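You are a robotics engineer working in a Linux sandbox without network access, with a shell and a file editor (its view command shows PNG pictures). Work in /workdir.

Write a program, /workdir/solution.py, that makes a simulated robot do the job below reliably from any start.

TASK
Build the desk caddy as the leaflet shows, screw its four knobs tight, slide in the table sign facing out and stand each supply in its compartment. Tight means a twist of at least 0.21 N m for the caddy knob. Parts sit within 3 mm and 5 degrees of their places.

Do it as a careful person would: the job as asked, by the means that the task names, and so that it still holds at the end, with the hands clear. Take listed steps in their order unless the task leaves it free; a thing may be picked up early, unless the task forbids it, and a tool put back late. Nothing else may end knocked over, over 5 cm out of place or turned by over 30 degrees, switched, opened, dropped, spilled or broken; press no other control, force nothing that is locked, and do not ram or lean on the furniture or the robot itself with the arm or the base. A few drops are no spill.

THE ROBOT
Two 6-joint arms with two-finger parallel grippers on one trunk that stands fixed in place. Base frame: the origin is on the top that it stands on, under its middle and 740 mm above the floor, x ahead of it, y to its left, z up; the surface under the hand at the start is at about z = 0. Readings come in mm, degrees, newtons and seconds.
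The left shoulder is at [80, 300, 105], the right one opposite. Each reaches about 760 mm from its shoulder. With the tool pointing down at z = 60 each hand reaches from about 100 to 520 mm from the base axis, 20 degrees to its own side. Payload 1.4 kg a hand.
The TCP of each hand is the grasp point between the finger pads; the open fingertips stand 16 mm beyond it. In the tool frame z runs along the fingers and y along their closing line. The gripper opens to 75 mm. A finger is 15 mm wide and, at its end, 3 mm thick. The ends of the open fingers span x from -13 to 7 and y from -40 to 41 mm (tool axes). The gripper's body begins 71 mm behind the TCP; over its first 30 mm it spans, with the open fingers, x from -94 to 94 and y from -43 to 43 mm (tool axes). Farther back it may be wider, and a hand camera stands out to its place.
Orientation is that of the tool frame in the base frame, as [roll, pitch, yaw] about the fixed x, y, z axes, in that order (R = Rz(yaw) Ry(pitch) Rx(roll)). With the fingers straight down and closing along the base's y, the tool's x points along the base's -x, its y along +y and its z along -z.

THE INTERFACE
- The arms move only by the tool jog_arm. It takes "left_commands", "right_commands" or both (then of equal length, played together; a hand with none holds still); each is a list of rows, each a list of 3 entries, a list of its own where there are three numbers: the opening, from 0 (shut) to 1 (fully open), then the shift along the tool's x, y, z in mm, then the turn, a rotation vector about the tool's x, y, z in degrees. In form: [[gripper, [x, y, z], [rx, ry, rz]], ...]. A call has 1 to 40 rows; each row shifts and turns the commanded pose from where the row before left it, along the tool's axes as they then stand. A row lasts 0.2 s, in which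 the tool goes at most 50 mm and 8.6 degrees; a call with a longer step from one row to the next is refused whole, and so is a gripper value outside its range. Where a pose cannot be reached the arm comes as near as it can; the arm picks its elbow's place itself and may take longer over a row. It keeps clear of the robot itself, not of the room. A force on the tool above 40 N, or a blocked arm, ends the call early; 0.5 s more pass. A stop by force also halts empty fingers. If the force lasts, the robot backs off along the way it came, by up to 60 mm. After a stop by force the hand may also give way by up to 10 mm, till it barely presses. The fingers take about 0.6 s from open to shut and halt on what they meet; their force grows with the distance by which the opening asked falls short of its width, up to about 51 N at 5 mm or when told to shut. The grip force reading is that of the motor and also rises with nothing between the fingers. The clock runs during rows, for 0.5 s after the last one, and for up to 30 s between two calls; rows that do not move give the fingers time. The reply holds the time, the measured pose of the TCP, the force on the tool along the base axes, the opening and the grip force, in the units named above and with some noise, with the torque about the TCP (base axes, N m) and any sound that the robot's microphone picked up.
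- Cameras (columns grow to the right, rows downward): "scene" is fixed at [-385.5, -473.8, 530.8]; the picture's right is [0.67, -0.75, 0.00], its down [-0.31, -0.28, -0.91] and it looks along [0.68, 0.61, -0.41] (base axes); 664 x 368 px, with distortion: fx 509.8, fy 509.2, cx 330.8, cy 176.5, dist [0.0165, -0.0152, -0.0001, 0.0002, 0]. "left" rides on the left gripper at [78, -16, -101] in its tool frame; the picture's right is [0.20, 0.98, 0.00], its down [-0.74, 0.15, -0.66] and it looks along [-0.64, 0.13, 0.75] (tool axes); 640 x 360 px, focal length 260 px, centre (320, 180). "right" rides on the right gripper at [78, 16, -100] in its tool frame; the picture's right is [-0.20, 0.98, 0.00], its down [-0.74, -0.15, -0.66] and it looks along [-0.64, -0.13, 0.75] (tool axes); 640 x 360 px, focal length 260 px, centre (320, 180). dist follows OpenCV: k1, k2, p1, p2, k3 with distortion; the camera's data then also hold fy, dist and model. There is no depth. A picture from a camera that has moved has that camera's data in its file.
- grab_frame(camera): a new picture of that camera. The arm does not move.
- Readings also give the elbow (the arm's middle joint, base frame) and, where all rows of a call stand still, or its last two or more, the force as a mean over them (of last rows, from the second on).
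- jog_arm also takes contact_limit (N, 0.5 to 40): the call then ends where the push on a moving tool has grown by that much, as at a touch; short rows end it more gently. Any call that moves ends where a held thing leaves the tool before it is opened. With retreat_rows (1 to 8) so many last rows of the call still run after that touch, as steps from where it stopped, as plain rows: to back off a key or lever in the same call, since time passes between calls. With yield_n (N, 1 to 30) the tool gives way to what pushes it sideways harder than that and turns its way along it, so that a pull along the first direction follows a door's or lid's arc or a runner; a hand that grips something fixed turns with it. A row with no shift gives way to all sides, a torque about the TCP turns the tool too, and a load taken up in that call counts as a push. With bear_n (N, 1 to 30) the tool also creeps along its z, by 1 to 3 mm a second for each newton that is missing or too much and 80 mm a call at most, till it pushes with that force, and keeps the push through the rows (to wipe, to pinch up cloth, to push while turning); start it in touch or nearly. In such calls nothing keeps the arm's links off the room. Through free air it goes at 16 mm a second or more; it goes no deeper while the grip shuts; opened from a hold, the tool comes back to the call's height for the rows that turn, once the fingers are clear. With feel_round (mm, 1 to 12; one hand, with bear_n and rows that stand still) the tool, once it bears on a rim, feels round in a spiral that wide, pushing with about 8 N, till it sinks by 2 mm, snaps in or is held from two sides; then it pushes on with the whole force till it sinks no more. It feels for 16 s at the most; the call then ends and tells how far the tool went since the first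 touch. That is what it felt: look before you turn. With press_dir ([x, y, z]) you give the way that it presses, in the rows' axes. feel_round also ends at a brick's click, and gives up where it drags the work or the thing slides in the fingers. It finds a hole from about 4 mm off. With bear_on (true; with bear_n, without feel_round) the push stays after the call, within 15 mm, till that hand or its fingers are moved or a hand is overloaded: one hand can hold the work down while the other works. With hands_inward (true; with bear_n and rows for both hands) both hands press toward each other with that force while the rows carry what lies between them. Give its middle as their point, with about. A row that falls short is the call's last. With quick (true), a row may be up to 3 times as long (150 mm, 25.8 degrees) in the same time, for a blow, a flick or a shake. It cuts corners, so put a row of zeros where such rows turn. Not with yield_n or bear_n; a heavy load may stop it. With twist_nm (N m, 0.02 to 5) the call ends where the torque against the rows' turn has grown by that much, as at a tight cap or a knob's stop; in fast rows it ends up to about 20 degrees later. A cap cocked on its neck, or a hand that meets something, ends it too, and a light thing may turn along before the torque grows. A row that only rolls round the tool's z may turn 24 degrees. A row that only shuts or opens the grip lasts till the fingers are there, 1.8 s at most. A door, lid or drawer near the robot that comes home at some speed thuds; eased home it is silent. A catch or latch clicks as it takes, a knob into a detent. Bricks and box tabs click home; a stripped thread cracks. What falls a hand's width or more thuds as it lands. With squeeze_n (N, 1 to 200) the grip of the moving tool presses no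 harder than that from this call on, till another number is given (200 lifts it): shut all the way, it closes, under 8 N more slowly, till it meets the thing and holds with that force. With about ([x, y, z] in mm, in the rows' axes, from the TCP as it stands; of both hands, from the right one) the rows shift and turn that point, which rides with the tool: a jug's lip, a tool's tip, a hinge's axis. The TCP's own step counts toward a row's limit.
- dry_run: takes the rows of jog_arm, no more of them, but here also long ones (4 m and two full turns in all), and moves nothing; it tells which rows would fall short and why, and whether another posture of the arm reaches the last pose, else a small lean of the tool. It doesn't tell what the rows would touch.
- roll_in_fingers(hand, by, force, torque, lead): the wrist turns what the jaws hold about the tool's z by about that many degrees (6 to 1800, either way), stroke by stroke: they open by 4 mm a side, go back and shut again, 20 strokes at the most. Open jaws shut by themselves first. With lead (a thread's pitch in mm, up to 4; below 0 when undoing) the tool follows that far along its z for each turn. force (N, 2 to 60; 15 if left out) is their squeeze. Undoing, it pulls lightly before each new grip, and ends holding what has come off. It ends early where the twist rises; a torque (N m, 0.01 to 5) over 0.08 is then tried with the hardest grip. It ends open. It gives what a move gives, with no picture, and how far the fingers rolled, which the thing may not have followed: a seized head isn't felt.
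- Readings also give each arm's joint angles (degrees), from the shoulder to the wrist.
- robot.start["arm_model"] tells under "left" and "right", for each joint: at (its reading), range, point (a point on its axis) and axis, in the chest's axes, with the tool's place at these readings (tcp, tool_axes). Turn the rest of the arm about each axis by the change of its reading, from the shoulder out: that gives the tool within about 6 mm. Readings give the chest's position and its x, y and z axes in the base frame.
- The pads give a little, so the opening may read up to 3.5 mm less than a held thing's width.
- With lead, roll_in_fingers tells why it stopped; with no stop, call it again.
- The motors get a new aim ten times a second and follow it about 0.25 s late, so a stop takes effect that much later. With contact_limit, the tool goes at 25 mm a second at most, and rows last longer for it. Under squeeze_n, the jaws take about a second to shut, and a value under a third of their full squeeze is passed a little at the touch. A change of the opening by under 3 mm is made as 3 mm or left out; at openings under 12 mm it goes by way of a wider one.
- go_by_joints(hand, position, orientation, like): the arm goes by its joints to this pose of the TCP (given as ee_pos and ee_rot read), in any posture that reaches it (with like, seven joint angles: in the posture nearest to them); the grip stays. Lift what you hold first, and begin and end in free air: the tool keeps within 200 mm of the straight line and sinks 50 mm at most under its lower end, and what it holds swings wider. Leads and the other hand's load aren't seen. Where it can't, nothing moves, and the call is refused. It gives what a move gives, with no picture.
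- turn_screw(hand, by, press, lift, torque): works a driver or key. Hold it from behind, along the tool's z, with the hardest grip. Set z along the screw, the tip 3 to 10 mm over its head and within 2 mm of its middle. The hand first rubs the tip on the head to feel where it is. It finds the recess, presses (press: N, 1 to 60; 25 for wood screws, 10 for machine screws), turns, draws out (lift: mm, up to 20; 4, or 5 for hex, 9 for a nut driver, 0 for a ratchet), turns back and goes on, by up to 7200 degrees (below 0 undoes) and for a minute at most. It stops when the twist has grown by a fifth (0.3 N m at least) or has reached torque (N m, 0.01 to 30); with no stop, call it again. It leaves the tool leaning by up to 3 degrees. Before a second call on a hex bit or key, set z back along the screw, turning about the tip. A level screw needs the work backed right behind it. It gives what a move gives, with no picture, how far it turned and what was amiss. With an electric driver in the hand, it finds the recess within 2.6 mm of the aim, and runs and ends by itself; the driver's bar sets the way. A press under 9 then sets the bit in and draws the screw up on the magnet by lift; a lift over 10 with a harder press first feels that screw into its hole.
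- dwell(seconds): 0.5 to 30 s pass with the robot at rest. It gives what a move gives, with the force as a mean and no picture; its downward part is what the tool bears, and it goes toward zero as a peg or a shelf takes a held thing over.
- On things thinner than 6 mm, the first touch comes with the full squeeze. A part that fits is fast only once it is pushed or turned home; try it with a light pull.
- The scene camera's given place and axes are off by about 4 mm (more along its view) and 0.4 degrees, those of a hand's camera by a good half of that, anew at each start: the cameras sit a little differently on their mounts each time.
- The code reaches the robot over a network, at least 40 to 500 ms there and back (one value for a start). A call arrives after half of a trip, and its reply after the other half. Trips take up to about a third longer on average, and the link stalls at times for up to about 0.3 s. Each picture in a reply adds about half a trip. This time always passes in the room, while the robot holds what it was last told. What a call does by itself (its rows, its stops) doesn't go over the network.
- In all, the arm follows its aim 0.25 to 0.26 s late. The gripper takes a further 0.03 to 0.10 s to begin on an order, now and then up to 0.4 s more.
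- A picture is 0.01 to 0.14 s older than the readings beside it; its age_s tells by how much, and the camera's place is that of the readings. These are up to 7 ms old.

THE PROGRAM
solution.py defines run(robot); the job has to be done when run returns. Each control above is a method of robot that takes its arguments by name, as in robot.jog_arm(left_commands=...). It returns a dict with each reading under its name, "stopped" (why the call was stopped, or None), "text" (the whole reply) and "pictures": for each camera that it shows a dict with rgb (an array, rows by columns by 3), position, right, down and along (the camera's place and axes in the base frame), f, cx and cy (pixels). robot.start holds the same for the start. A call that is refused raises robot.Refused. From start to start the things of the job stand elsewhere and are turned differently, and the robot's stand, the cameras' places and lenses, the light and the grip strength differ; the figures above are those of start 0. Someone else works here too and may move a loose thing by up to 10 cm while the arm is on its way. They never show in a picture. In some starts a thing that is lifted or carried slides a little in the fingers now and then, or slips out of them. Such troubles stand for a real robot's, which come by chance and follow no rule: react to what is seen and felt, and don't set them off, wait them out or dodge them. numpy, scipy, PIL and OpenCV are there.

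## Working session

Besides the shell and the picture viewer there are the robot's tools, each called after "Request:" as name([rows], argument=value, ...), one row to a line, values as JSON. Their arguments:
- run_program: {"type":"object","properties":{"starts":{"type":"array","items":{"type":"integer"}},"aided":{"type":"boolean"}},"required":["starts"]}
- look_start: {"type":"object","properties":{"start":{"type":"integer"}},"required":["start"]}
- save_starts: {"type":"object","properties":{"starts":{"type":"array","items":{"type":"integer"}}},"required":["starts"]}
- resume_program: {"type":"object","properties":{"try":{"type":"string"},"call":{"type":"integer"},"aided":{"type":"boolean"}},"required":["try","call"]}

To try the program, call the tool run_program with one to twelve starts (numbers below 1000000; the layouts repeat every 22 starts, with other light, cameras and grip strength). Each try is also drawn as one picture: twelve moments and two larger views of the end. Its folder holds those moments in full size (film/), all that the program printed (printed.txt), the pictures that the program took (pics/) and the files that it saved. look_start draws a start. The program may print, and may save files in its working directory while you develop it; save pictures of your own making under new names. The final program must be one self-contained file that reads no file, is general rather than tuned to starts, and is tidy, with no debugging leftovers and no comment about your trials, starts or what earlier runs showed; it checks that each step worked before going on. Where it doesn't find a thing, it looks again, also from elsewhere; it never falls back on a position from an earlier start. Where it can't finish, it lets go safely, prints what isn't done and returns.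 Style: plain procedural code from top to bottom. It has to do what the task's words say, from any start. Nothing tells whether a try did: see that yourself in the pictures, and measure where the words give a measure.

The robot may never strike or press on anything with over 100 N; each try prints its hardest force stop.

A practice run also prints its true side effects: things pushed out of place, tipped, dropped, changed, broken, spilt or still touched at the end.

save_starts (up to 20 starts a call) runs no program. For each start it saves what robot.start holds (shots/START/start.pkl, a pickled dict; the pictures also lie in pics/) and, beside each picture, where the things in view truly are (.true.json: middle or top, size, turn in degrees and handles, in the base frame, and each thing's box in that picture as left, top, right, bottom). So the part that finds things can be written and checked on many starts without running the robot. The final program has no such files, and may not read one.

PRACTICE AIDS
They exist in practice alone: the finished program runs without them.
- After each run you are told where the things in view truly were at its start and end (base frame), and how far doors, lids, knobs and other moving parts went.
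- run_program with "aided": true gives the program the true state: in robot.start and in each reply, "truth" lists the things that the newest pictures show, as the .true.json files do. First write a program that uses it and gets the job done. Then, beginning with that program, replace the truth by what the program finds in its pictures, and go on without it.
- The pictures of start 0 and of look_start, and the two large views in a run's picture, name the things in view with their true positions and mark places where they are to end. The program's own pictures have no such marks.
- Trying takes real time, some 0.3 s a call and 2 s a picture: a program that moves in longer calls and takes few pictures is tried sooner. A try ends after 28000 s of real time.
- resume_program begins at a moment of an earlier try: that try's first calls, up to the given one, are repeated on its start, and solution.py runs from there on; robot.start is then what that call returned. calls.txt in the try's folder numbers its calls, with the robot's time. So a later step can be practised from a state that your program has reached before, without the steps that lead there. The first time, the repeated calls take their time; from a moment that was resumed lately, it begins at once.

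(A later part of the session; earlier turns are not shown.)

```bash
cd /workdir && cat src/i_skills.py
```

```text
# ---------------------------------------------------------------- taking and letting go

AT_GRASP = [2.2, 2.2, 2.2, 2, 2, 2.5]


def shows(job, view, thing, span):
    """Fits a standing thing to this view, looking wider if need be; tells whether it is there."""
    return locate(job, view, thing, span, 6) or locate(job, view, thing, 48, 3)


def see(job, view, thing, span=6):
    if not shows(job, view, thing, span):
        thing["state"] = "lost"
        raise RuntimeError(f"the {thing['name']} is not where it was")


def see_held(job, view):
    thing = job["held"][view["hand"]]
    if not locate_in_hand(job, view, thing):
        raise RuntimeError(f"the {thing['name']} does not sit in the fingers as it should")


def reach_round(job, hand, thing, grasp, part):
    """Brings the open fingers to this grasp, guided by the camera; gives up if the thing stands otherwise than planned."""
    planned, lags = thing["pose"], []
    before = backed_off(job, hand, planned @ grasp, part["standoff"])
    short = inv(planned) @ backed_off(job, hand, planned @ grasp, SHORT)
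    job["opening"][hand] = part["thickness"] + WAY_IN
    travel(job, hand, joints_to_reach(job, hand, before))
    for attempt in range(8):
        view = look(job, hand)
        see(job, view, thing, 6 if attempt else 28)
        at = thing["pose"] @ grasp
        if np.abs(offset(planned, thing["pose"])).max() > 10:
            move_straight(job, hand, before)
            return False
        if not attempt and not would_follow(job, hand, joints_to_reach(job, hand, np.array([thing["pose"] @ short, at, drawn_up(job, hand, at)]))):
            job["failed at"][hand].append(joints_to_reach(job, hand, at))
            return False
        miss = offset(thing["pose"] @ short, view["tool"])
        note("reach miss", miss)
        if (np.abs(miss) < np.array([1.8, 1.5, 4, 1.3, 1.3, 1.3]) * (1 + attempt / 8)).all():
            move_straight(job, hand, at @ inv(view["tool"]) @ true_pose(job, hand, job["aim"][hand]), 8, 3)
            if settle(job, hand, at, AT_GRASP):
                return True
            break
        approach(job, hand, thing["pose"] @ short, lags, -8 * at[:3, Z])
    raise RuntimeError(f"the hand does not settle over the {thing['name']}")


def shut_on(job, hand, thickness, squeeze=200):
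    """Shuts the fingers; tells whether they hold something of this thickness."""
    set_opening(job, hand, 0, rest=6, squeeze_n=squeeze)
    width = job["reading"][hand + "_gripper_width"]
    note("width", width, thickness)
    return max(1.2, thickness - 4) < width < thickness + 2.5


def take(job, hand, thing, grasp):
    """Picks up a standing thing, unless the hand has it already; tells whether it stood as planned."""
    if job["held"][hand]:
        return True
    if not reach_round(job, hand, thing, grasp, thing):
        return False
    view = look(job, hand)
    locate(job, view, thing)
    note("at grasp", offset(thing["pose"] @ grasp, view["tool"]))
    if not shut_on(job, hand, thing["thickness"] + askew(thing, grasp) / 6, 10 if askew(thing, grasp) > 3 else thing["squeeze"]):
        raise RuntimeError(f"the fingers missed the {thing['name']}")
    grip = flat_grip(flattened(thing, grasp), inv(thing["pose"]) @ view["tool"])
    thing.update({"state": "held", "grip": grip, "flat grip": grip, "fits": [], "taken at": thing["pose"], "tries": 0})
    job["held"][hand] = thing
    start = true_pose(job, hand, job["aim"][hand])
    move_straight(job, hand, eased(job, hand, raised(start, LIFT), grip[:3, 3], -1), 8, rest=0)
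    move_straight(job, hand, drawn_up(job, hand, start), 8, squeeze_n=thing["squeeze"])
    see_held(job, look(job, hand))
    return True


def note_sag(job, hand):
    """Notes how far the free hand hangs under its aim."""
    job["sag"] = -held_up(job, hand)


def open_up(job, hand, thickness):
    """Takes the push off and opens the fingers a little."""
    carry_on(job, hand, [0, 0, held_up(job, hand) + job["sag"]])
    set_opening(job, hand, thickness + WAY_OUT, rest=3)


def let_go(job, hand):
    thing = job["held"][hand]
    open_up(job, hand, thing["thickness"])
    job["held"][hand], thing["state"] = None, "lost"
    carry_on(job, hand, [0, 0, 45], mm=12)


def set_down(job, hand, spot):
    """Stands the held thing on the table, or back in its rack."""
    thing, lags = job["held"][hand], []
    travel(job, hand, joints_to_reach(job, hand, raised(spot, 40) @ inv(thing["grip"])))
    for _ in range(3):
        see_held(job, look(job, hand))
        approach(job, hand, raised(spot, 12 + 6 * thing["rack"]) @ inv(thing["grip"]), lags, [0, 0, 10])
    note_sag(job, hand)
    if not thing["rack"]:
        carry_on(job, hand, [0, 0, -5 - (true_pose(job, hand) @ thing["grip"])[Z, 3]], mm=4)
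    elif not slide_down(job, hand, inv(job["caddy"]["pose"]) @ spot, 18, 0, 5):
        raise RuntimeError(f"the {thing['name']} does not go back into its rack")
    let_go(job, hand)
    thing.update(state="loose", pose=spot, rest=thing["rests"][0])
    see(job, look(job, hand), thing, 12)


def relay(job, hand, thing, grasp, spot):
    if take(job, hand, thing, grasp):
        set_down(job, hand, spot)


def slide_caddy(job, hand, part, grasp, goal):
    """Slides and turns the caddy on the table by one of its parts."""
    caddy = job["caddy"]
    if not reach_round(job, hand, caddy, grasp, part):
        return
    note_sag(job, hand)
    shut_on(job, hand, part["thickness"])
    path, aim = slide_path(caddy["pose"], goal), true_pose(job, hand, job["aim"][hand])
    drive(job, hand, joints_to_reach(job, hand, path @ inv(caddy["pose"]) @ aim))
    caddy["pose"] = levelled(true_pose(job, hand) @ inv(grasp), np.eye(4))
    open_up(job, hand, part["thickness"])
    carry_on(job, hand, [0, 0, 50], mm=12)
    see(job, look(job, hand), caddy, 16)


# ---------------------------------------------------------------- putting things into the caddy

SEARCH = [(0, 0), (0, 0), (0, 0.8), (0, -0.8), (0.8, 0), (-0.8, 0), (0.8, 1.4), (-0.8, -1.4)]


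def from_seat(job, hand, seat, q=None):
    """How far the held thing is from its seat in the caddy, along and about the seat's axes."""
    return offset(job["caddy"]["pose"] @ seat, true_pose(job, hand, q) @ job["held"][hand]["grip"])


def line_up(job, hand, place, lags):
    """Brings the held thing to this place over the caddy, guided by the camera."""
    thing, caddy = job["held"][hand], job["caddy"]
    for attempt in range(10):
        approach(job, hand, caddy["pose"] @ place @ inv(thing["grip"]), lags, [0, 0, 10])
        view = look(job, hand)
        see(job, view, caddy)
        see_held(job, view)
        miss = from_seat(job, hand, place)
        note("line up miss", miss)
        if (np.abs(miss) < np.array([0.9, 0.8, 2.5, 0.9, 0.9, 0.7 if has_heading(thing) else 9]) * (1 + attempt / 6)).all():
            return note_sag(job, hand)
    raise RuntimeError(f"the {thing['name']} does not settle over its seat")


def lower_to(job, hand, seat, height):
    """Leads the held thing toward this height over its seat; tells how high it has come to rest."""
    carry_on(job, hand, [0, 0, height - from_seat(job, hand, seat, job["aim"][hand])[Z] + job["sag"]], mm=4)
    note("lower", height, from_seat(job, hand, seat), job["reading"][hand + "_wrist_force"])
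    return from_seat(job, hand, seat)[Z]


def jiggle(job, hand, seat, size):
    """Shifts and turns the held thing a little each way, to free it from an edge."""
    frame, start = job["caddy"]["pose"] @ seat, true_pose(job, hand, job["aim"][hand])
    steps = size * np.array([(1, 0, 0), (0, 1, 0.4), (-1, 0, 0), (0, -1, -0.4), (0.7, 0.7, -0.4), (-0.7, -0.7, 0.4), (0.3, 0.3, 0), (0, 0, 0)])
    drive(job, hand, joints_to_reach(job, hand, np.array([frame @ upright(x, y, 0, yaw) @ inv(frame) @ start for x, y, yaw in steps])))
    note("jiggle", from_seat(job, hand, seat))
    return from_seat(job, hand, seat)[Z]


def slide_down(job, hand, seat, start, end, slack):
    """Leads the held thing down between two heights, freeing it where it catches; tells whether it got there."""
    for height in np.linspace(start, end, int((start - end) / 9) + 2)[1:]:
        reached = lower_to(job, hand, seat, height - 3 * (height == end))
        allowed = height + (slack if height == end else max(slack, 3.5))
        for size in (1.3, 2.5, 4):
            if reached > allowed:
                reached = jiggle(job, hand, seat, size)
        if reached > allowed:
            return False
    return True


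def enter_level(job, hand, seat, lags, _):
    entry = job["held"][hand]["entry"]
    line_up(job, hand, raised(seat, entry + 3), lags)
    return lower_to(job, hand, seat, entry - 7) < entry - 3.5


def enter_by_corner(job, hand, seat, lags, end):
    """Dips one corner of a plate into its groove, pushes it home there and brings the other corner down."""
    plate = job["held"][hand]
    half, mouth = plate["model"]["bounds"][1][X], raised(seat, plate["entry"])

    def place(x, y, z, slant, yaw):
        tilt = end * slant * np.degrees(np.arcsin(4 / half))
        return mouth @ pose([end * (half + x), y, z], spin(Z, yaw) @ spin(Y, tilt)) @ pose([-end * half, 0, 0])

    def lead(*keys):
        """Leads the plate through these places; tells the heights of its two corners over the mouth."""
        places = [place(*k) for a, b in zip(keys, keys[1:]) for k in np.linspace(a, b, int(np.abs(np.subtract(a, b)).max() / 1.5) + 3)[1:]]
        tools = job["caddy"]["pose"] @ np.array(places) @ inv(plate["grip"])
        drive(job, hand, joints_to_reach(job, hand, tools) + usual_lag(lags))
        corners = apply(inv(job["caddy"]["pose"] @ mouth) @ true_pose(job, hand) @ plate["grip"], np.outer([end, -end], [half, 0, 0]))
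        note("corners", corners[0, X] * end - half, corners[:, Y], corners[:, Z], job["reading"][hand + "_wrist_force"])
        return corners[:, Z]

    over, dipped, level = (-1.8, 0, 3, 1, 0), (-1.8, 0, -5.5, 1, 0), (2.5, 0, -6, 0, 0)
    line_up(job, hand, place(*over), lags)
    if lead(over, dipped)[0] > -3 and lead(dipped, (-1.8, 3, -5.5, 1, 0), (-1.8, -3, -5.5, 1, 0), dipped)[0] > -3:
        return False
    if lead(dipped, (3, 0, -6, 1, 0), level).max() > -3:
        lead(level, (2.5, 0, -6, 0, 2.2), (2.5, 0, -6, 0, -2.2), level)
    return lead(level, (0, 0, -9, 0, 0)).max() < -3.5


def insert(job, hand, seat):
    """Feels for the mouth of the seat and slides the held thing in."""
    thing, lags = job["held"][hand], []
    for attempt, (x, y) in enumerate(SEARCH):
        enter = enter_by_corner if thing["rack"] else enter_level
        if (enter(job, hand, seat @ upright(x, y), lags, (-1) ** attempt)
                and slide_down(job, hand, seat, thing["entry"] - 9, thing["release"], thing["slack"] + 0.4 * attempt)):
            return
        lower_to(job, hand, seat, thing["entry"] + 12)
    raise RuntimeError(f"the {thing['name']} does not go in")


def is_seated(job, view, thing, place):
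    """Tells whether the view shows the thing at this place in the caddy."""
    expected = job["caddy"]["pose"] @ place
    bodies = [dict(thing, pose=expected)] + scene(job, view, dict(thing, pose=expected))[1:]
    share = fit(view, bodies, [1, 1, 4, 1, 1, 1 if has_heading(thing) else 1e-3], stages=ROUGH_TO_FINE[1:])
    miss = offset(expected, bodies[0]["pose"])
    note("seated", thing["name"], share, colour_share(view, bodies), miss)
    return share > 0.3 and colour_match(view, bodies, share) > 0.3 and np.abs(miss).max() < 4.5


def check_seated(job, hand, thing, place):
    """Looks whether the thing that was let go sits at this place in the caddy, also from other sides."""
    view = look(job, hand)
    for _ in range(3):
        if shows(job, view, job["caddy"], 12) and is_seated(job, view, thing, place):
            return
        view, = look_over(job, hand, apply(job["caddy"]["pose"], CADDY_OUTLINE), 1, [view]) or [view]
    raise RuntimeError(f"the {thing['name']} does not sit in its seat")


def build_in(job, thing, seat, state):
    thing.update(state=state, seat=seat)
    job["caddy"]["model"] = joined([(BASE, np.eye(4))] + [(t["model"], t["seat"]) for t in job["things"] if is_in(t)])


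def build(job, hand, thing, grasp, seat):
    """Takes a thing, puts it into its seat and checks that it is there."""
    caddy, threaded = job["caddy"], bool(thing["swing"])
    if not take(job, hand, thing, grasp):
        return
    travel(job, hand, joints_to_reach(job, hand, caddy["pose"] @ raised(seat, waiting_height(job, thing)) @ inv(thing["grip"])))
    planned = caddy["pose"]
    view = look(job, hand)
    see(job, view, caddy, 16)
    see_held(job, view)
    if np.abs(offset(planned, caddy["pose"])).max() > 15:
        return
    checkpoint(job, "over the seat " + thing["name"])
    thing["tries"] += 1
    move_straight(job, hand, caddy["pose"] @ raised(seat, thing["entry"] + 16) @ inv(thing["grip"]), 15)
    (start_thread if threaded else insert)(job, hand, seat)
    let_go(job, hand)
    check_seated(job, hand, thing, raised(seat, THREAD * threaded))
    build_in(job, thing, seat, "started" if threaded else "built")


# ---------------------------------------------------------------- screwing the knobs

THREAD, PULL, FREE_TURNS, MOST_TURNS = 6.0, 11, 5.6, 9
SNUG, TIGHT, IDLE_TWIST = 0.12, 0.33, 0.08
AT_KNOB = [2.2, 2.2, 1.5, 2, 2, 4]


def twist_on(job, hand):
    return job["reading"][hand + "_moment"][Z]


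def press_on(job, hand, force):
    """Presses down with about this force: enough to keep the caddy put, too little to slide the fingers down the knob."""
    for _ in range(3):
        missing = force - job["reading"][hand + "_wrist_force"][Z]
        if missing > 2.5:
            carry_on(job, hand, [0, 0, -min(missing, 12)], mm=8)


def turn_round(job, hand, middle, degrees, step, sink=0, **options):
    """Turns the aim clockwise round this point of the tool; tells whether the twist that was asked for ended that."""
    start = raised(true_pose(job, hand, job["aim"][hand]), -sink)
    axis, turns = pose(apply(start, middle)), np.linspace(0, -degrees, int(degrees / step + 1.99))[0 if sink else 1:]
    path = joints_to_reach(job, hand, axis @ pose(R=spin(Z, turns)) @ inv(axis) @ start)
    grown = drive(job, hand, path[np.minimum.accumulate(may_take(hand, path, job["reading"][hand + "_gripper_width"], 2))], **options)
    note("turn", degrees, grown, twist_on(job, hand), job["reading"][hand + "_wrist_force"], job["reading"][hand + "_gripper_width"], (inv(job["caddy"]["pose"]) @ true_pose(job, hand))[Z, 3] - RIM - 0.6)
    return grown


def comes_along(job, hand, seat):
    """Pulls lightly at the held knob; tells whether the caddy rises with it, or at least is not seen to stay."""
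    caddy, knob = job["caddy"], job["held"][hand]
    for pull in (PULL, 2 * PULL):
        lower_to(job, hand, seat, THREAD + pull)
        view, fits = look(job, hand), []
        for rise in (0, pull / 2):
            seen = dict(caddy, pose=raised(caddy["pose"], rise))
            share = fit(view, [seen] + scene(job, view, caddy)[1:], [4, 4, 8, 3, 3, 3])
            fits.append((share, offset(seen["pose"] @ seat, knob["pose"])[Z]))
        note("pull", np.array(fits).ravel())
        if max(fits)[0] < 0.45 or max(fits)[1] < THREAD + pull / 2:
            return True
    return False


def start_thread(job, hand, seat):
    """Sets the knob on its stud, gives it a first turn and tries whether the thread has caught."""
    knob = job["held"][hand]
    line_up(job, hand, raised(seat, knob["entry"] + 4), [])
    lower_to(job, hand, seat, THREAD - 4)
    jiggle(job, hand, seat, 1.8)
    knob.update(state="threaded", seat=seat, turned=-knob["swing"][-1], idle=[IDLE_TWIST], pulls=0)
    turn_round(job, hand, knob["grip"][:3, 3], -knob["swing"][-1], STROKE_STEP)
    if not comes_along(job, hand, seat):
        knob["state"] = "held"
        raise RuntimeError("the knob's thread has not caught")
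    lower_to(job, hand, seat, THREAD - 1)


def pull_tight(job, hand, knob):
    """Turns a snug knob on in small steps; returns the highest twist beyond that of idle turning."""
    twists, idle = [], max(IDLE_TWIST, np.median(knob["idle"]))
    while len(twists) < 12 and max(twists, default=0) < TIGHT:
        if len(twists) % 4 == 0:
            press_on(job, hand, min(15 + 2 * knob["pulls"], 19))
        turn_round(job, hand, np.zeros(3), 3.5, 1.8)
        twists.append(twist_on(job, hand) - idle)
    note("PULLED", np.array(twists), idle)
    knob["pulls"] += max(twists) > SNUG
    return max(twists)


def tighten(job, hand, knob, grasps):
    """Turns a knob through these grasps, stroke by stroke, till it is snug, and then pulls it tight."""
    caddy, stroke, snug = job["caddy"], STROKE_STEP * (len(grasps) - 1), knob["pulls"] > 0
    if not reach_round(job, hand, caddy, grasps[0], knob):
        return
    while settle(job, hand, caddy["pose"] @ grasps[0], AT_KNOB):
        if knob["turned"] > MOST_TURNS * 360:
            raise RuntimeError("the knob does not come tight")
        if not shut_on(job, hand, knob["thickness"]):
            build_in(job, knob, None, "lost")
            raise RuntimeError("the knob is not on its stud")
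        start, twist = true_pose(job, hand, job["aim"][hand]), 0
        if snug:
            twist = pull_tight(job, hand, knob)
            snug = twist > SNUG
        elif knob["turned"] + stroke < FREE_TURNS * 360:
            snug = turn_round(job, hand, np.zeros(3), stroke, 3 * STROKE_STEP, 4, quick=True, twist_nm=2 * SNUG)
            knob["idle"].append(twist_on(job, hand))
        else:
            press_on(job, hand, 11)
            snug = turn_round(job, hand, np.zeros(3), stroke, STROKE_STEP, twist_nm=SNUG)
        angle = wrap(yaw_of(start @ inv(true_pose(job, hand))) - 150) + 150
        knob["turned"] += max(30, angle)
        move_straight(job, hand, turned(start, -angle), 12, 8, rest=0)
        job["opening"][hand] = knob["thickness"] + WAY_IN + 8
        if twist > max(TIGHT - 0.03 * max(knob["pulls"] - 2, 0), 0.26):
            knob["state"] = "built"
            drive(job, hand, [], rest=3)
            break
        back = np.r_[[angle] * 3, np.linspace(angle, 0, int(abs(angle) / 22) + 2)]
        drive(job, hand, joints_to_reach(job, hand, raised(turned(start, -back), 1)), quick=True)
        see(job, look(job, hand), caddy, 12)
    carry_on(job, hand, [0, 0, 45], mm=12)
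    see(job, look(job, hand), caddy, 12)
```

```bash
cd /workdir && cat src/f_survey.py src/g_finding.py src/bb_kinds.py
```

```text
# ---------------------------------------------------------------- finding everything on the table

def table_places(step):
    """A grid over the part of the table that the arms may reach."""
    return np.stack(np.meshgrid(np.arange(-100, 721, step), np.arange(-1000, 1061, step), [0.0], indexing="ij"), -1)[:, :, 0]


def seen_at(view, image, points):
    """The image's values where these points appear."""
    return sample(image, project(view, points.reshape(-1, 3)).reshape(-1, points.shape[-2], 2)).reshape(points.shape[:-1])


def widened(view, colour, pixels):
    return cv2.dilate(view["like"][colour].astype(np.float32), np.ones((pixels, pixels)))


def base_guesses(views):
    """Poses at which a view shows a wooden square with the four stripes round it, the best first."""
    guesses, places = [], table_places(10).reshape(-1, 3)
    inner = np.array([(x, y, FLOOR) for x in (-40, 0, 40) for y in (-40, 0, 40)])
    stripe = np.array([(x, y, FLOOR) for x in (-22, 0, 22) for y in (-54, -63, -72)])
    for view in views:
        sight = sight_of(view["camera"], view["free"], places)
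        near = np.flatnonzero((sight > 0.15) & (places[:, X] < 480))
        near = near[seen_at(view, view["like"][WOOD], places[near, None] + inner).mean(1) > 0.5] if len(near) else near
        if len(near):
            poses = (pose(places[near])[:, None] @ pose(R=spin(Z, np.arange(0, 360.0, 10))))[:800].reshape(-1, 4, 4)
            stripes = [seen_at(view, widened(view, colour, 5), apply(poses @ upright(0, 0, 0, 90 * k), stripe))
                       for k, colour in enumerate((RED, YELLOW, GREEN, BLUE))]
            scores = np.reshape(stripes, (4, -1, 3, 3)).max(3).mean((0, 2))
            scores *= seen_at(view, view["like"][WOOD], apply(poses, inner)).mean(1)
            guesses.append((scores.max() * sight[near[scores.argmax() // 36]] ** 0.2, poses[scores.argmax()], view))
    return sorted(guesses, key=lambda guess: -guess[0])


def nearest_hands(job, place):
    return sorted(job["hands"], key=lambda hand: np.linalg.norm(arm_root(hand) - place))


def places_near(hand, radius):
    places = table_places(45).reshape(-1, 3)
    return places[(np.linalg.norm(places - arm_root(hand), axis=1) < radius) & (places[:, X] < 560)]


def get_bearings(job):
    """Looks over the table with both hands, finds the base and calibrates on it; returns the views."""
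    views, sightings, open_views, job["hands"] = [], [], {}, list(SIDE)
    for hand in SIDE:
        set_opening(job, hand, 75)
        open_views[hand] = [look(job, hand)]
        park(job, hand)
        open_views[hand].append(look(job, hand))
        set_opening(job, hand, 0)
    for _ in range(3):
        for hand in SIDE:
            views += look_over(job, hand, places_near(hand, 680), 8, [v for v in views if v["hand"] == hand])
            measure_tint(job, [v for v in views + open_views[hand] if v["hand"] == hand])
            measure_mount(job, open_views[hand])
        for view in views:
            place_camera(job, view)
        for score, job["caddy"]["pose"], view in base_guesses(views)[:6]:
            note("base guess", score, job["caddy"]["pose"][:2, 3], yaw_of(job["caddy"]["pose"]))
            if sight_base(job, view, sightings, 18):
                break
        if sightings:
            break
    else:
        raise RuntimeError("the base is nowhere to be seen")
    job["caddy"]["state"] = "loose"
    for hand in nearest_hands(job, job["caddy"]["pose"][:3, 3]):
        if not calibrate(job, hand, sightings, views):
            job["hands"].remove(hand)
    for view in views:
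        place_camera(job, view)
    return [view for view in views if view["hand"] in job["hands"]]


def table_share(views, points):
    """For each point, how much of the sight of it goes through to the bare table."""
    sight, table = np.zeros((2, len(points)))
    for view in views:
        weight = clear_sight(view, points)
        weight = weight ** 2 * (weight > 0.04)
        sight, table = sight + weight, table + weight * view["like"][TABLE][nearest_pixels(view, points)]
    return table / (sight + 1e-9)


def map_room(job, views):
    """Notes where the leaflets and the walls begin, and where the table is covered by something unknown."""
    for view in views:
        note_cover(job, view)
    places = table_places(10)
    x, y = places[:, 0, X], places[0, :, Y]
    bare = table_share(views, places.reshape(-1, 3)).reshape(len(x), len(y)) > 0.15
    covered = ~ndimage.binary_opening(bare, np.ones((3, 3))) & (x > NEAREST_LEAFLET)[:, None]
    far = np.where(ndimage.binary_opening(covered, np.ones((7, 9))), x[:, None], x[-1]).min(0) - 5
    job["far edge"], job["back wall"] = (y, ndimage.minimum_filter1d(far, 5)), np.percentile(far, 85)
    lanes = y[bare[x < NEAREST_LEAFLET].mean(0) > 0.25]
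    job["side edges"] = (lanes.min(initial=-NEAREST_WALL), lanes.max(initial=NEAREST_WALL))
    job["clutter"] = KDTree(places[~bare][is_vacant(job, places[~bare], 25), :2])


def note_cover(job, view):
    """Notes for each pixel how far off the nearest known thing is that covers it."""
    view["cover"] = np.full(view["rgb"].shape[:2], 1e4, np.float32)
    middles = [(apply(inv(view["camera"]) @ t["pose"], t["model"]["points"].mean(0)), t) for t in standing_things(job)]
    for middle, thing in sorted(middles, key=lambda m: -m[0][Z]):
        if middle[Z] > 80:
            outline = project(view, apply(thing["pose"], thing["model"]["points"])).astype(np.int32)
            cv2.fillConvexPoly(view["cover"], cv2.convexHull(outline), float(middle[Z]))


def clear_sight(view, points):
    """How well the view shows each point, where no known thing is in the way."""
    depth = apply(inv(view["camera"]), points)[..., Z]
    return sight_of(view["camera"], view["free"], points) * (depth < view["cover"][nearest_pixels(view, points)])


def agreement(views, poses, marks, colours):
    """For each pose, how well the views agree that these marks have one of these colours."""
    points = apply(poses, np.array(marks, float))
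    sight, match = np.full(points.shape[:2], 0.1), np.zeros(points.shape[:2])
    for view in views:
        near = np.flatnonzero(sight_of(view["camera"], view["free"], points[:, 0]) > 0.06)
        weight = clear_sight(view, points[near].reshape(-1, 3)).reshape(-1, len(marks))
        image = np.max([widened(view, colour, 4) for colour in colours], 0)
        sight[near] += weight
        match[near] += weight * image[nearest_pixels(view, points[near])].T
    return (match / sight).mean(1)


def grounded(job, places):
    """These places, on the table or on the base."""
    on_base = np.abs(apply(inv(job["caddy"]["pose"]), places)[:, :2]).max(1) < 70
    return np.c_[places[:, :2], FLOOR * on_base]


def is_vacant(job, places, margin=8):
    """Which of these places are not taken by anything known."""
    spots = grounded(job, places)[:, None] + [0, 0, 9]
    return np.min([gap_to_room(job, spots, 0)] + [gap_to_thing(t, spots, margin) for t in standing_things(job)], 0) > 0


def solitude(job, places):
    """Less than 1 for places within something large and unknown."""
    return 1 - 0.5 * ramp(job["clutter"].query_ball_point(places[:, :2], 60, return_length=True), 20, 50)


def likely_poses(job, views, thing):
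    """Where the thing may be, the best first: its colours are there and not round about."""
    marks, colours, (reach, _, length) = thing["marks"], thing["colours"], thing["model"]["bounds"][1]
    rest = pose(apply(thing["rest"], marks[0]) * [-1, -1, 0]) @ thing["rest"]
    places = grounded(job, table_places(6).reshape(-1, 3))
    places = places[is_vacant(job, places) & (is_lying(thing) | (places[:, Z] == 0))]
    first = agreement(views, pose(places) @ rest, marks[np.abs(apply(rest, marks)[:, :2]).max(1) < 1], colours)
    first -= agreement(views, pose(places), [(0, 0, 15 + (2 * reach if is_lying(thing) else length))], colours) / 2
    places = places[np.argsort(-first * solitude(job, places))[:max(1, min(700, (first > 0.2).sum()))]]
    poses = (pose(places[:, None], spin(Z, np.arange(0, 360.0, 10 if has_heading(thing) else 360))) @ rest).reshape(-1, 4, 4)
    about = np.array([*(spin(Z, np.arange(0, 360.0, 90)) @ [reach + 14, 0, 0.7 * length]), (0, 0, length + 14), (0, 0, -14)])
    scores = agreement(views, poses, marks, colours) - agreement(views, poses, about[apply(rest, about)[:, Z] > 0], colours)
    scores *= solitude(job, poses[:, :3, 3])
    if thing["rack"]:
        scores *= ramp(agreement(views, poses, RACK_MARKS, [BROWN]), -0.1, 0.5)
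    found = []
    while len(found) < 5 + thing["count"] and scores.max() > 0.15:
        found.append(poses[scores.argmax()])
        note("likely", thing["name"], scores.max(), found[-1][:2, 3], yaw_of(found[-1]))
        scores[np.linalg.norm((poses - found[-1])[:, :2, 3], axis=1) < 35] = 0
    return found


def confirm(job, views, thing):
    """Fits the thing to the views that show its supposed place best; tells how well they bear it out."""
    corners, marks = apply(thing["pose"], np.array(thing["model"]["bounds"])), apply(thing["pose"], thing["marks"])
    sights = np.array([sight_of(v["camera"], v["free"], corners).min() * (clear_sight(v, marks) > 0).mean() for v in views])
    found, matches = [], []
    for n in np.argsort(-sights)[:min(6, (sights > 0.06).sum())]:
        matches.append(locate(job, views[n], thing, 12))
        if matches[-1]:
            found.append([*thing["pose"][:3, 3], yaw_of(thing["pose"] @ inv(thing["rest"]))])
            shift = np.subtract(found, found[-1])
            shift = np.median(np.c_[shift[:, :3], wrap(shift[:, 3], 360 / len(thing["signs"]))], 0)
            thing["pose"] = levelled(pose(shift[:3]) @ turned(thing["pose"], shift[3]), thing["rest"])
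    note("confirm", thing["name"], thing["pose"][:2, 3], np.array(matches))
    return sum(sorted(matches)[-3:]) / np.clip(len(matches), 1.3, 3)


def find(job, views, kind):
    """Looks in the views for the lost things of this kind."""
    for rest in kind["rests"]:
        lost, candidates = [t for t in lost_things(job) if t["name"] == kind["name"]], []
        for view in views if lost else []:
            note_cover(job, view)
        for guess in likely_poses(job, views, dict(lost[0], rest=rest)) if lost else []:
            seen = dict(lost[0], rest=pose([0, 0, guess[Z, 3]], rest[:3, :3]), pose=guess, signs=0 * lost[0]["signs"], state="loose")
            candidates.append((confirm(job, views, seen), seen))
        for match, seen in sorted(candidates, key=lambda c: -c[0]):
            if lost and match > 0.45 and is_vacant(job, apply(seen["pose"], seen["marks"][:1]))[0]:
                lost.pop(0).update(seen)
                job["racks"] += [rack_of(seen)] * seen["rack"]
                note("found", seen["name"], match, seen["pose"][:3, 3], yaw_of(seen["pose"]), seen["signs"])


def lost_things(job):
    return [t for t in job["things"] if t["state"] == "lost"]


def find_caddy(job, views):
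    """Looks in the views for the caddy near where it was."""
    seen = [dict(job["caddy"]) for _ in views]
    matches = [locate(job, view, caddy, 112) for view, caddy in zip(views, seen)]
    if max(matches, default=0) > 0.4:
        job["caddy"].update(seen[np.argmax(matches)], state="loose")


def look_round(job, places, count, earlier=()):
    """Takes up to count pictures of these places with each hand that is near them."""
    views = []
    for hand in job["hands"]:
        near = places[np.linalg.norm(places - arm_root(hand), axis=1) < 660]
        if len(near) > len(places) / 5:
            views += look_over(job, hand, near[::1 + len(near) // 400], count, [*earlier, *views])
    return views


def survey(job):
    """Maps the table and finds the things on it, with closer looks at all that is not bare table."""
    views = get_bearings(job)
    map_room(job, views)
    for _ in range(3):
        views += look_round(job, np.pad(job["clutter"].data, ((0, 0), (0, 1))), 4, views)
        for kind in KINDS:
            find(job, views, kind)
        map_room(job, views)
        if not lost_things(job):
            break
    job["floor"] = OVER_CLUTTER


def search(job, thing):
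    """Looks for a lost thing, first round where it was last seen and then farther off."""
    job["floor"], views, places = OVER_EVERYTHING, [], table_places(25).reshape(-1, 3)
    for hand in [hand for hand in job["hands"] if not job["held"][hand]]:
        job["opening"][hand] = 0
    for radius, count in ((150, 3), (300, 4), (2000, 8)):
        near = places[np.linalg.norm(places - thing.get("pose", job["caddy"]["pose"])[:3, 3], axis=1) < radius]
        views += look_round(job, near[gap_to_room(job, near[:, None], 0) > 0], count, views)
        if thing is job["caddy"]:
            find_caddy(job, views)
        else:
            find(job, views, thing)
        if thing["state"] != "lost":
            job["floor"] = OVER_CLUTTER
            return
    raise RuntimeError(f"the {thing['name']} is nowhere to be seen")


# ---------------------------------------------------------------- the parts and supplies

def grasp_at(point, yaw=0, tilt=0, back=0):
    """The tool's pose in a thing's frame, with the middle of the pads at this point or back from it."""
    return pose(point, spin(Z, yaw) @ spin(Y, -tilt) @ DOWN) @ pose([2, 0, -back])


def grasps_round(height, step, tilts=(-55, -45, -30, -15, 0, 15, 30, 45, 55, 62)):
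    return [grasp_at([0, 0, height], yaw, tilt, 9 * (abs(tilt) > 40)) for yaw in range(0, 360, step) for tilt in tilts]


def leaning(grasps, degrees):
    """The grasps with the hand leaning out of the pads' plane, about the fingertips."""
    tips, across = pose((grasps @ [0, 0, 12, 1])[..., :3]), np.cross([0, 0, 1], grasps[..., :3, Y])
    return tips @ pose(R=Rotation.from_rotvec(across * np.expand_dims(degrees, -1), degrees=True).as_matrix()) @ inv(tips) @ grasps


def is_round(thing):
    return len(thing["model"]["low"]) == 0


def flattened(thing, grasps):
    """The grasps as they are once the thing has turned to lie flat between the pads."""
    grasps = leaning(grasps, np.degrees(np.arcsin(grasps[..., Z, Y])))
    turn = 0.0 if is_round(thing) else wrap(np.degrees(np.arctan2(grasps[..., Y, Y], grasps[..., X, Y])), 90)
    return pose(R=spin(Z, -turn)) @ grasps


def askew(thing, grasps):
    """By how many degrees the thing has to turn between the closing pads."""
    return np.degrees(np.linalg.norm((grasps - flattened(thing, grasps))[..., :3, Y], axis=-1))


def grasps_across(height, xs=(0,), y=0, centred=False):
    """Grasps by the faces of a plate; a centred one has the fingers' broad part in the middle, not their pads."""
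    return [upright(x, y, 0, yaw) @ grasp_at([(0.32 * tilt - 9.9) * centred, 0, height], 0, tilt)
            for x in xs for yaw in (0, 180) for tilt in ((10, 20, 30) if centred else (-15, 0, 10, 20, 30))]


def kind(name, model, marks, grasps, thickness, seats, entry, count=1, look_alike=1,
         rack=False, topples=False, handles=(), squeeze=200, steepest=35, swing=(), release=0, slack=1.8, margin=0):
    """What is known about one kind of thing.

    marks are points inside it, and look_alike counts the turns at which it looks much the same.
    It is found standing, in a rack or by itself, or, if it topples, also on its side.
    seats are its places in the caddy; it begins to go in at entry above them and is let go within slack of release.
    There the hand may tilt by steepest and must be able to turn by swing.
    handles are grasps by which it can move the caddy once it is built in.
    A hand that passes it keeps off by margin more than usual.
    """
    rests = [pose([0, 0, RACK_FLOOR * rack])] + [pose([0, 0, thickness / 2], spin(Y, 90))] * topples
    return dict(name=name, model=model, marks=np.array(marks, float), colours=set(model["colours"]) - {OTHER},
                grasps=np.array(grasps), thickness=thickness, seats=np.array(seats), entry=entry, count=count,
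                signs=np.zeros(look_alike), rack=rack, rests=rests, handles=np.array(handles),
                squeeze=squeeze, steepest=steepest, swing=swing, release=release, slack=slack, margin=margin,
                standoff=model["bounds"][1][Z] - grasps[0][Z, 3] + 42)


def rack_of(plate):
    """The part of a rack in which this plate stands."""
    reach = plate["model"]["bounds"][1][X] + 8
    return dict(model=make_model([(-reach, reach, -14, 14, -RACK_FLOOR, 13, BROWN)], step=20), pose=plate["pose"], margin=0)


def plate_marks(middle=44):
    return [(0, 0, middle)] + [(x, 0, z) for x in (-40, -15, 15, 40) for z in (36, 52)]


def wall_kind(name, colour, turn, grasps):
    return kind(name + " wall", WALL[colour], plate_marks(), grasps, 8.8, [upright(0, 0, 0, turn) @ upright(0, -STUD, FLOOR)],
                62.6, look_alike=2, rack=True, handles=grasps_across(56, (-24, 24), centred=True) if colour != RED else ())


def supply_kind(name, model, height, x, y):
    return kind(name, model, [(0, 0, z) for z in (55, 25, 40, 80, 95)],
                grasps_round(height, 15) + grasps_round(56, 180, (-62, -55, -45, 45, 55, 62)),
                2 * model["cylinders"][:, 2].max(), [upright(x, y, FLOOR, turn) for turn in range(0, 360, 15)], 62,
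                topples=True, squeeze=15, slack=6, margin=5)


RACK_FLOOR = 5.0
RACK_MARKS = [(x, y, 4) for x in (-22, 0, 22) for y in (-8, 8)]
POSTS = [kind("post", POST, [(0, 0, z) for z in (45, 30, 56)] + [(x, y, 50) for x in (-8, 8) for y in (-8, 8)],
              grasps_round(56, 90) + [grasp_at([0, 0, 59], yaw + turn, tilt, back) for yaw in range(0, 360, 90) for turn in (0, -12, 12)
                                      for tilt, back in ((-30, 13), (-35, 13), (-40, 13), (30, 4), (50, 4), (58, 4))],
              24, [upright(x, y, POCKET_FLOOR, 90 * k) for k, (x, y) in enumerate(CORNERS)], 73.5,
              count=4, look_alike=4, topples=True, handles=grasps_round(56, 90, (-30, -15, 0, 15, 30, 45)))]
WALLS = [wall_kind("red", RED, 0, grasps_across(53.5, y=2.2, centred=True))] + [
    wall_kind(name, colour, turn, grasps_across(46, y=2.2)) for name, colour, turn in
    (("yellow", YELLOW, 90), ("green", GREEN, 180), ("blue", BLUE, 270))]
LOWERS = [kind("lower divider", LOWER, plate_marks(24), grasps_across(44), 4,
               [upright(0, 0, FLOOR, turn) for turn in (0, 180)], 62, rack=True)]
UPPERS = [kind("upper divider", UPPER, plate_marks(), grasps_across(50, (-25, 25), centred=True), 4,
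               [upright(0, 0, FLOOR, turn) for turn in (90, 270)], 62, rack=True)]
KNOBS = [kind("knob", KNOB, [(0, 0, 8)] + [(x, y, 7) for x in (-6, 6) for y in (-6, 6)],
              [grasp_at([0, 0, height], yaw, tilt, 12) @ pose([-2, 0, 0]) for yaw in range(0, 360, 15)
               for tilt, height in ((0, 8), (20, 8), (40, 8), (-20, 9), (-30, 10), (-40, 11))], 27.6,
              [upright(x, y, RIM + 0.6, turn) for x, y in CORNERS for turn in range(0, 360, 15)], 7.4,
              count=4, steepest=5, swing=(-25, -50, -75, -100))]
SIGNS = [kind("table sign", SIGN, [(x, 0, z) for x in (0, -17, 17) for z in (42, 28)],
              [grasp_at([0, 0, 34], yaw, tilt, 17) @ pose([-4, 0, 0]) for yaw in (0, 180) for tilt in (-15, 0, 15, 30)]
              + [leaning(upright(0, 0, 0, yaw) @ grasp_at([x, 0, 41], 0, tilt, 16), lean)
                 for yaw in (0, 180) for x in (0, -12, 12) for tilt in (-22, -28, -34, -40) for lean in range(-18, 19, 6)], 3,
              [upright(0, -58.45, 38)], 34.3, look_alike=2, rack=True, steepest=42, release=4)]
SUPPLIES = [supply_kind("glue bottle", BOTTLE, 82, 25, 25),
            supply_kind("crayon tube", CRAYONS, 88, -25, -25),
            supply_kind("glue stick", STICK, 95, 25, -25),
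            supply_kind("pencil tube", PENCILS, 98, -25, 25)]
STEPS = [POSTS, WALLS, LOWERS, UPPERS, KNOBS, SIGNS] + [[supply] for supply in SUPPLIES]
KINDS = SUPPLIES + WALLS + UPPERS + LOWERS + SIGNS + POSTS + KNOBS
```

```bash
cd /workdir && cat dev/r3.py | head -40; cat tools/nt.sh; ls runs/040_start284 | head; ls runs/040_start284/pics | wc -l; grep -n "grab_frame" runs/040_start284/calls.txt | awk -F'[: ]+' '$2>1290 && $2<1400' | cut -c1-80 | head -30; sed -n 1,104p src/b_models.py | grep -n -i -A8 "sign\|def wall" | head -70
```

```text
exec(open('/workdir/dev/bench.py').read())
# r3.py RUN calls [scale]: pictures with the things drawn as believed before the fit
r=sys.argv[1];V=views(r,[int(c) for c in sys.argv[2].split(',')]);ims=[];s=float(sys.argv[3]) if len(sys.argv)>3 else 1
for c,v in V.items():
    job=job_of(v);t=job['held'][v['hand']]
    for B in ([],([t] if t else [])+[fing(v)]+[u for u in job['things'] if u['state']=='loose' and np.linalg.norm((u['pose']-v['tool'])[:2,3])<130]): im=draw(v,B,s=s);cv2.putText(im,f'{c}',(5,20),0,.6,(0,255,255),2);ims.append(im)
cv2.imwrite('/workdir/v/v2.png',np.vstack([np.hstack(ims[i:i+2]) for i in range(0,len(ims),2)]))
#!/bin/bash
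# nt.sh RUNDIR FROM TO [exclude pattern] : notes between two calls
awk -v a=$2 -v b=$3 '{c=substr($1,2)+0; if(c>=a&&c<=b) print}' /workdir/runs/$1/notes.txt | grep -v -E "${4:-^$}" | sed -E 's/  +/ /g; s/\[ /[/g; s/ \]/]/g' | cut -c1-${5:-150}
calls.txt
ck_1009.pkl
ck_1032.pkl
ck_1047.pkl
ck_1123.pkl
ck_1137.pkl
ck_1153.pkl
ck_1172.pkl
ck_1280.pkl
ck_1294.pkl
806
1294:1294 2049.1 s grab_frame
1297:1297 2052.3 s grab_frame
1300:1300 2054.9 s grab_frame
1302:1302 2057.7 s grab_frame
1306:1306 2063.7 s grab_frame
1309:1309 2070.9 s grab_frame
1312:1312 2075.3 s grab_frame
1322:1322 2095.4 s grab_frame
1324:1324 2098.1 s grab_frame
1326:1326 2100.7 s grab_frame
1336:1336 2121.1 s grab_frame
1338:1338 2124.0 s grab_frame
1343:1343 2134.8 s grab_frame
1353:1353 2155.5 s grab_frame
1355:1355 2158.4 s grab_frame
1357:1357 2161.2 s grab_frame
1362:1362 2172.0 s grab_frame
1364:1364 2174.7 s grab_frame
1366:1366 2177.3 s grab_frame
1376:1376 2197.9 s grab_frame
1378:1378 2200.6 s grab_frame
1383:1383 2211.3 s grab_frame
1385:1385 2213.8 s grab_frame
1387:1387 2216.4 s grab_frame
96:SIGN = make_model([(-24, 24, -1.4, 1.5, 0, 50, WOOD), (-23, 23, -1.5, -1.4, 1, 37, WHITE), (-23, 23, -1.5, -1.4, 37, 49, BLACK)], step=2.0)
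97-KNOB = make_model(cylinders=[(0, 0, 13.8, 0, 11, BLACK), (0, 0, 11.5, 11, 14.3, BLACK)], step=2.0)
98-CRAYONS = make_model(cylinders=[(0, 0, 20.2, 0, 84, ORANGE), (0, 0, 20.5, 84, 102, ORANGE)])
99-STICK = make_model(cylinders=[(0, 0, 14.6, 0, 12.5, WHITE), (0, 0, 15, 12.5, 110, PURPLE)])
100-PENCILS = make_model(cylinders=[(0, 0, 17.2, 0, 94, BLACK), (0, 0, 17.5, 94, 112, BLACK)])
101-BOTTLE = make_model(cylinders=[(0, 0, 19, 0, 15.7, WHITE), (0, 0, 19, 15.7, 67.5, TEAL), (0, 0, 19, 67.5, 90.4, WHITE),
102-                               (0, 0, 9, 90.4, 100.6, WHITE), (0, 0, 10.5, 100.6, 110.4, TEAL), (0, 0, 3, 110.4, 130, TEAL)])
103-
104-
```

```bash
cd /workdir && bash tools/nt.sh runs/040_start284 1300 1400 "" 170 | head -90
```

```text
awk: fatal: cannot open file `/workdir/runs/runs/040_start284/notes.txt' for reading: No such file or directory
```

```bash
cd /workdir && bash tools/nt.sh 040_start284 1290 1400 "fit|locate|in hand|see" 150 | head -80; SRC=src_039 python3 dev/r3.py 040_start284 1312,1326 1.4; sed -n 84,95p src/b_models.py
```

```text
[1294 2049s] CHECKPOINT before table sign
[1294 2049s] direct table sign 6.6
[1294 2049s] choice build right table sign 32.89 [0. -58.45] 0.0
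[1297 2052s] signs [0. -2.98] [-0.63 -4.2]
[1298 2052s] reach miss [-10.19 0.8 -18.12 0.94 -0.8 0.46]
[1299 2055s] lag [0.29 0.1 -0.02 -0.17 0.34 0.41] [0.59 -1.51 0.51]
[1300 2055s] signs [0. -3.] [-0.63 -7.17]
[1300 2055s] reach miss [-1.23 0.63 1.11 -0.09 -0.37 0.02]
[1301 2058s] settle [0.75 -0.22 0.13 -0.12 0.04 -0.38]
[1302 2058s] signs [0. -3.] [-0.63 -10.17]
[1302 2058s] at grasp [2.67 1.49 0.98 -0.5 0.41 0.01]
[1303 2061s] width 4.5 5.84
[1309 2071s] CHECKPOINT over the seat table sign
[1311 2075s] lag [0.06 0.03 -0.09 -0.1 0.21 0.21] [-0.16 0.19 0.51]
[1312 2075s] line up miss [0.23 -0.06 -0.01 0.04 -0.13 0.41]
[1313 2078s] corners -0.66 [-0.09 -0.36] [-4.02 3.88] [1.3, -1.1, 2.6]
[1314 2080s] corners -0.04 [-1.1 -0.95] [-4.35 -4.13] [1.3, 0.8, 2.1]
[1315 2082s] corners 0.16 [-1.25 -1.18] [-4.7 -4.99] [0.8, -0.9, 4.4]
[1316 2083s] lower 18.2 [1.48 -2.73 28.57 -0.81 -1.36 -0.19] [0.5, -1.8, 5.9]
[1317 2086s] jiggle [1.28 -2.91 28.47 -0.9 -1.37 -0.14]
[1318 2088s] jiggle [1.11 -3.41 28.3 -0.81 -1.38 0.3]
[1319 2090s] jiggle [1.39 -3.04 27.95 -1.07 -1.58 0.06]
[1320 2093s] lower 46.3 [-0.27 -0.98 48.01 -0.12 -0.95 -0.01] [-1.2, -1.0, -2.8]
[1321 2095s] lag [0.22 -0.26 0.55 0.28 0.66 0.04] [-0.99 -0.03 0.55]
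[1322 2095s] line up miss [-2.33 -0.19 0.27 0.25 1.97 2.37]
[1323 2098s] lag [0.05 -0.14 0.2 0.12 0.5 -0.21] [-0.28 0.58 1.09]
[1324 2098s] line up miss [-1.62 0.27 0.05 -0.19 0.38 0.04]
[1325 2100s] lag [0.06 0.13 0.13 0.07 0.56 0.28] [-0.39 0.64 0.06]
[1326 2100s] line up miss [0.31 -0.41 0.92 -0.09 -0.07 0.01]
[1327 2103s] corners -1.84 [-0.21 -0.29] [-5.71 2.34] [0.1, 0.2, 2.1]
[1328 2106s] corners 2.53 [0.39 0.19] [-4.43 -3.86] [-1.3, -2.3, -1.7]
[1329 2107s] corners 2.02 [-0.75 -0.99] [-5.05 -4.48] [-2.7, -2.9, 2.8]
[1330 2108s] lower 18.2 [-0.71 -3.46 28.85 -0.86 -1.07 -0.24] [0.5, -4.5, 7.6]
[1331 2111s] jiggle [-0.84 -3.38 28.73 -1.13 -1.37 -0.39]
[1332 2113s] jiggle [-0.42 -3.66 28.68 -0.96 -1.48 -0.19]
[1333 2116s] jiggle [1.35 -3.67 28.39 -1.21 -1.57 -0.14]
[1334 2118s] lower 46.3 [0.34 0.79 45.67 0.35 -1.29 -0.15] [-0.5, -0.2, -2.5]
[1335 2121s] lag [0.1 -0.01 0.16 -0.09 0.37 0.18] [-1.06 0.14 -0.22]
[1336 2121s] line up miss [-3.83 -0.56 -0.63 0.06 -0.33 -0.77]
[1337 2124s] lag [0.16 0.13 0.34 0.24 0.43 0.21] [-0.33 0.07 -1.58]
[1338 2124s] line up miss [0.58 0.32 1.23 -0.08 -0.13 -0.14]
[1339 2127s] corners 0.1 [-0.93 -0.96] [2.8 9.77] [1.3, -0.7, 6.8]
[1340 2130s] corners 0.61 [-0.54 -0.7] [3.06 9.95] [2.5, -1.0, 3.5]
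[1341 2132s] lower 46.3 [0.42 1.75 49.51 -0.06 8.35 0.29] [-3.4, -0.5, -2.5]
[1342 2135s] lag [0.19 0.2 0.51 0.33 0.83 0.31] [-0.83 0.41 -1.28]
[1343 2135s] line up miss [-0.28 -0.06 2.01 -0.36 0.52 0.]
[1344 2138s] corners -0.66 [0.38 0.28] [-5.84 2.16] [0.8, 0.8, 2.3]
[1345 2140s] corners 4.29 [1.12 1.06] [-5.78 -5.34] [3.0, -1.8, -1.2]
[1346 2142s] corners 3.7 [-0.37 -0.68] [-6.42 -5.91] [3.0, -4.0, 4.7]
[1347 2143s] lower 18.2 [-1.43 -3.7 27.29 -0.65 -1.19 -0.26] [1.5, -4.5, 7.7]
[1348 2145s] jiggle [-1.54 -3.48 27.42 -0.73 -1.3 -0.21]
[1349 2148s] jiggle [-1.34 -3.85 27.22 -0.91 -1.29 -0.21]
[1350 2150s] jiggle [-0.15 -3.87 26.92 -0.74 -1.6 -0.11]
[1351 2153s] lower 46.3 [-0.84 0.06 45.33 0.4 -1.11 0.03] [-0.2, -0.1, -1.4]
[1352 2155s] lag [-0.12 -0.05 0.34 0.28 0.09 -0.17] [-0.57 0.81 -1.09]
[1353 2155s] line up miss [-3.74 0.61 -1.35 0.36 -0.5 -0.48]
[1354 2158s] lag [-0.25 -0.05 0.43 0.5 0.15 -0.44] [-0.33 1.8 -1.3]
[1355 2158s] line up miss [-1.83 0.89 -0.09 0.46 -0.2 0.13]
[1356 2161s] lag [-0.38 0.1 0.11 0.15 -0.16 -0.45] [-0.48 1.8 -1.3]
[1357 2161s] line up miss [-0.79 -0.11 -0.41 -0.04 -0.54 -0.41]
[1358 2164s] corners -1.31 [-1.83 -1.69] [1.99 9.45] [3.8, -0.9, 7.4]
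[1359 2168s] corners -1.2 [-2.2 -2.07] [2.23 9.61] [1.4, -1.0, 4.0]
[1360 2169s] lower 46.3 [-0.54 1.55 49.5 -0.21 9.25 0.05] [-2.6, -1.2, -2.4]
[1361 2172s] lag [-0.09 0.13 0.17 0.36 0.37 -0.02] [0.2 1.18 -0.46]
[1362 2172s] line up miss [-2.01 1.87 -0.44 0.06 1. -1.06]
[1363 2174s] lag [-0.08 0.07 0.45 0.68 0.7 -0.24] [0.19 1.69 -0.59]
[1364 2174s] line up miss [-1.47 0.46 -0.52 -0.05 0.57 0.7]
[1365 2177s] lag [-0.12 0.16 0.43 0.59 0.55 -0.04] [-0.25 1.65 -1.33]
[1366 2177s] line up miss [-0.84 -0.31 0.37 -0.15 0.27 0.08]
[1367 2180s] corners -2.97 [0.39 0.54] [-5.7 2.33] [0.3, 0.1, 2.8]
[1368 2182s] corners 3.81 [0.83 0.76] [-7.35 -7.14] [0.1, -2.2, -1.9]
[1369 2184s] corners 3.32 [0.24 0.09] [-8.05 -7.85] [-0.3, -3.4, 2.2]
[1370 2185s] lower 18.2 [-3.25 -2.36 25.8 -0.43 -0.54 -0.22] [2.2, -3.8, 6.8]
[1371 2188s] jiggle [-3.26 -1.88 25.63 -0.69 -0.74 -0.47]
[1372 2190s] jiggle [-3.16 -2.17 25.44 -0.6 -0.74 -0.32]
[1373 2193s] jiggle [-2.65 -2. 25.29 -0.52 -0.85 0.12]
[1374 2195s] lower 46.3 [-2.24 0.99 43.58 0.18 -0.65 0.22] [-0.1, -0.8, -2.5]
[1375 2198s] lag [-0.44 0.37 -0.23 0.05 -0.15 -0.55] [0.55 2.37 -1.22]
[1376 2198s] line up miss [-1.5 0.31 -0.85 0.1 -0.67 -0.25]
[1377 2200s] lag [-0.24 0.05 0.33 0.46 -0.02 -0.39] [0.01 1.41 -1.67]
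       (-36, 36, 58, 68.2, FLOOR, FLOOR + 0.1, GREEN), (-68.2, -58, -36, 36, FLOOR, FLOOR + 0.1, BLUE)],
    [(x, y, radius, z0, z1, OTHER) for x, y in CORNERS for radius, z0, z1 in ((2.7, POCKET_FLOOR, 72), (2.9, 72, 79.6))],
    step=3.0)
POST = make_model([(-12, 6, -12, 6, 0, 66, BROWN), (-12, 12, -12, -3, 0, 66, BROWN), (-12, -3, -12, 12, 0, 66, BROWN),
                   (3, 12, 3, 12, 0, 66, BROWN)], [(0, 0, 3.4, 66, 66.1, OTHER)], step=2.0)
SOLID_POST = make_model([(-12, 12, -12, 12, 0, 66, BROWN)])
WALL = {colour: make_model([(-47.5, 47.5, -2.5, 2.5, 0, 62, colour)] + mirrored([(2.5, 6.3, 2.5, 6.3, 0, 62, colour)]))
        for colour in (YELLOW, GREEN, BLUE)}
WALL[RED] = make_model([(-47.5, 47.5, -2.5, 2.5, 0, 62, RED), (-28.1, 28.1, -8.4, -2.5, 24, 28, RED)] + mirrored(
    [(2.5, 6.3, 2.5, 6.3, 0, 62, RED), (24.5, 28.1, -8.4, -2.5, 28, 62, RED), (20.6, 24.5, -8.4, -6.4, 28, 62, RED)]))
LOWER = make_model([(-51, 51, -2, 2, 0, 30, WHITE)] + mirrored([(2.5, 51, -2, 2, 30, 60, WHITE)]))
UPPER = make_model([(-51, 51, -2, 2, 30, 60, TEAL)] + mirrored([(2.5, 51, -2, 2, 0, 30, TEAL)]))
```

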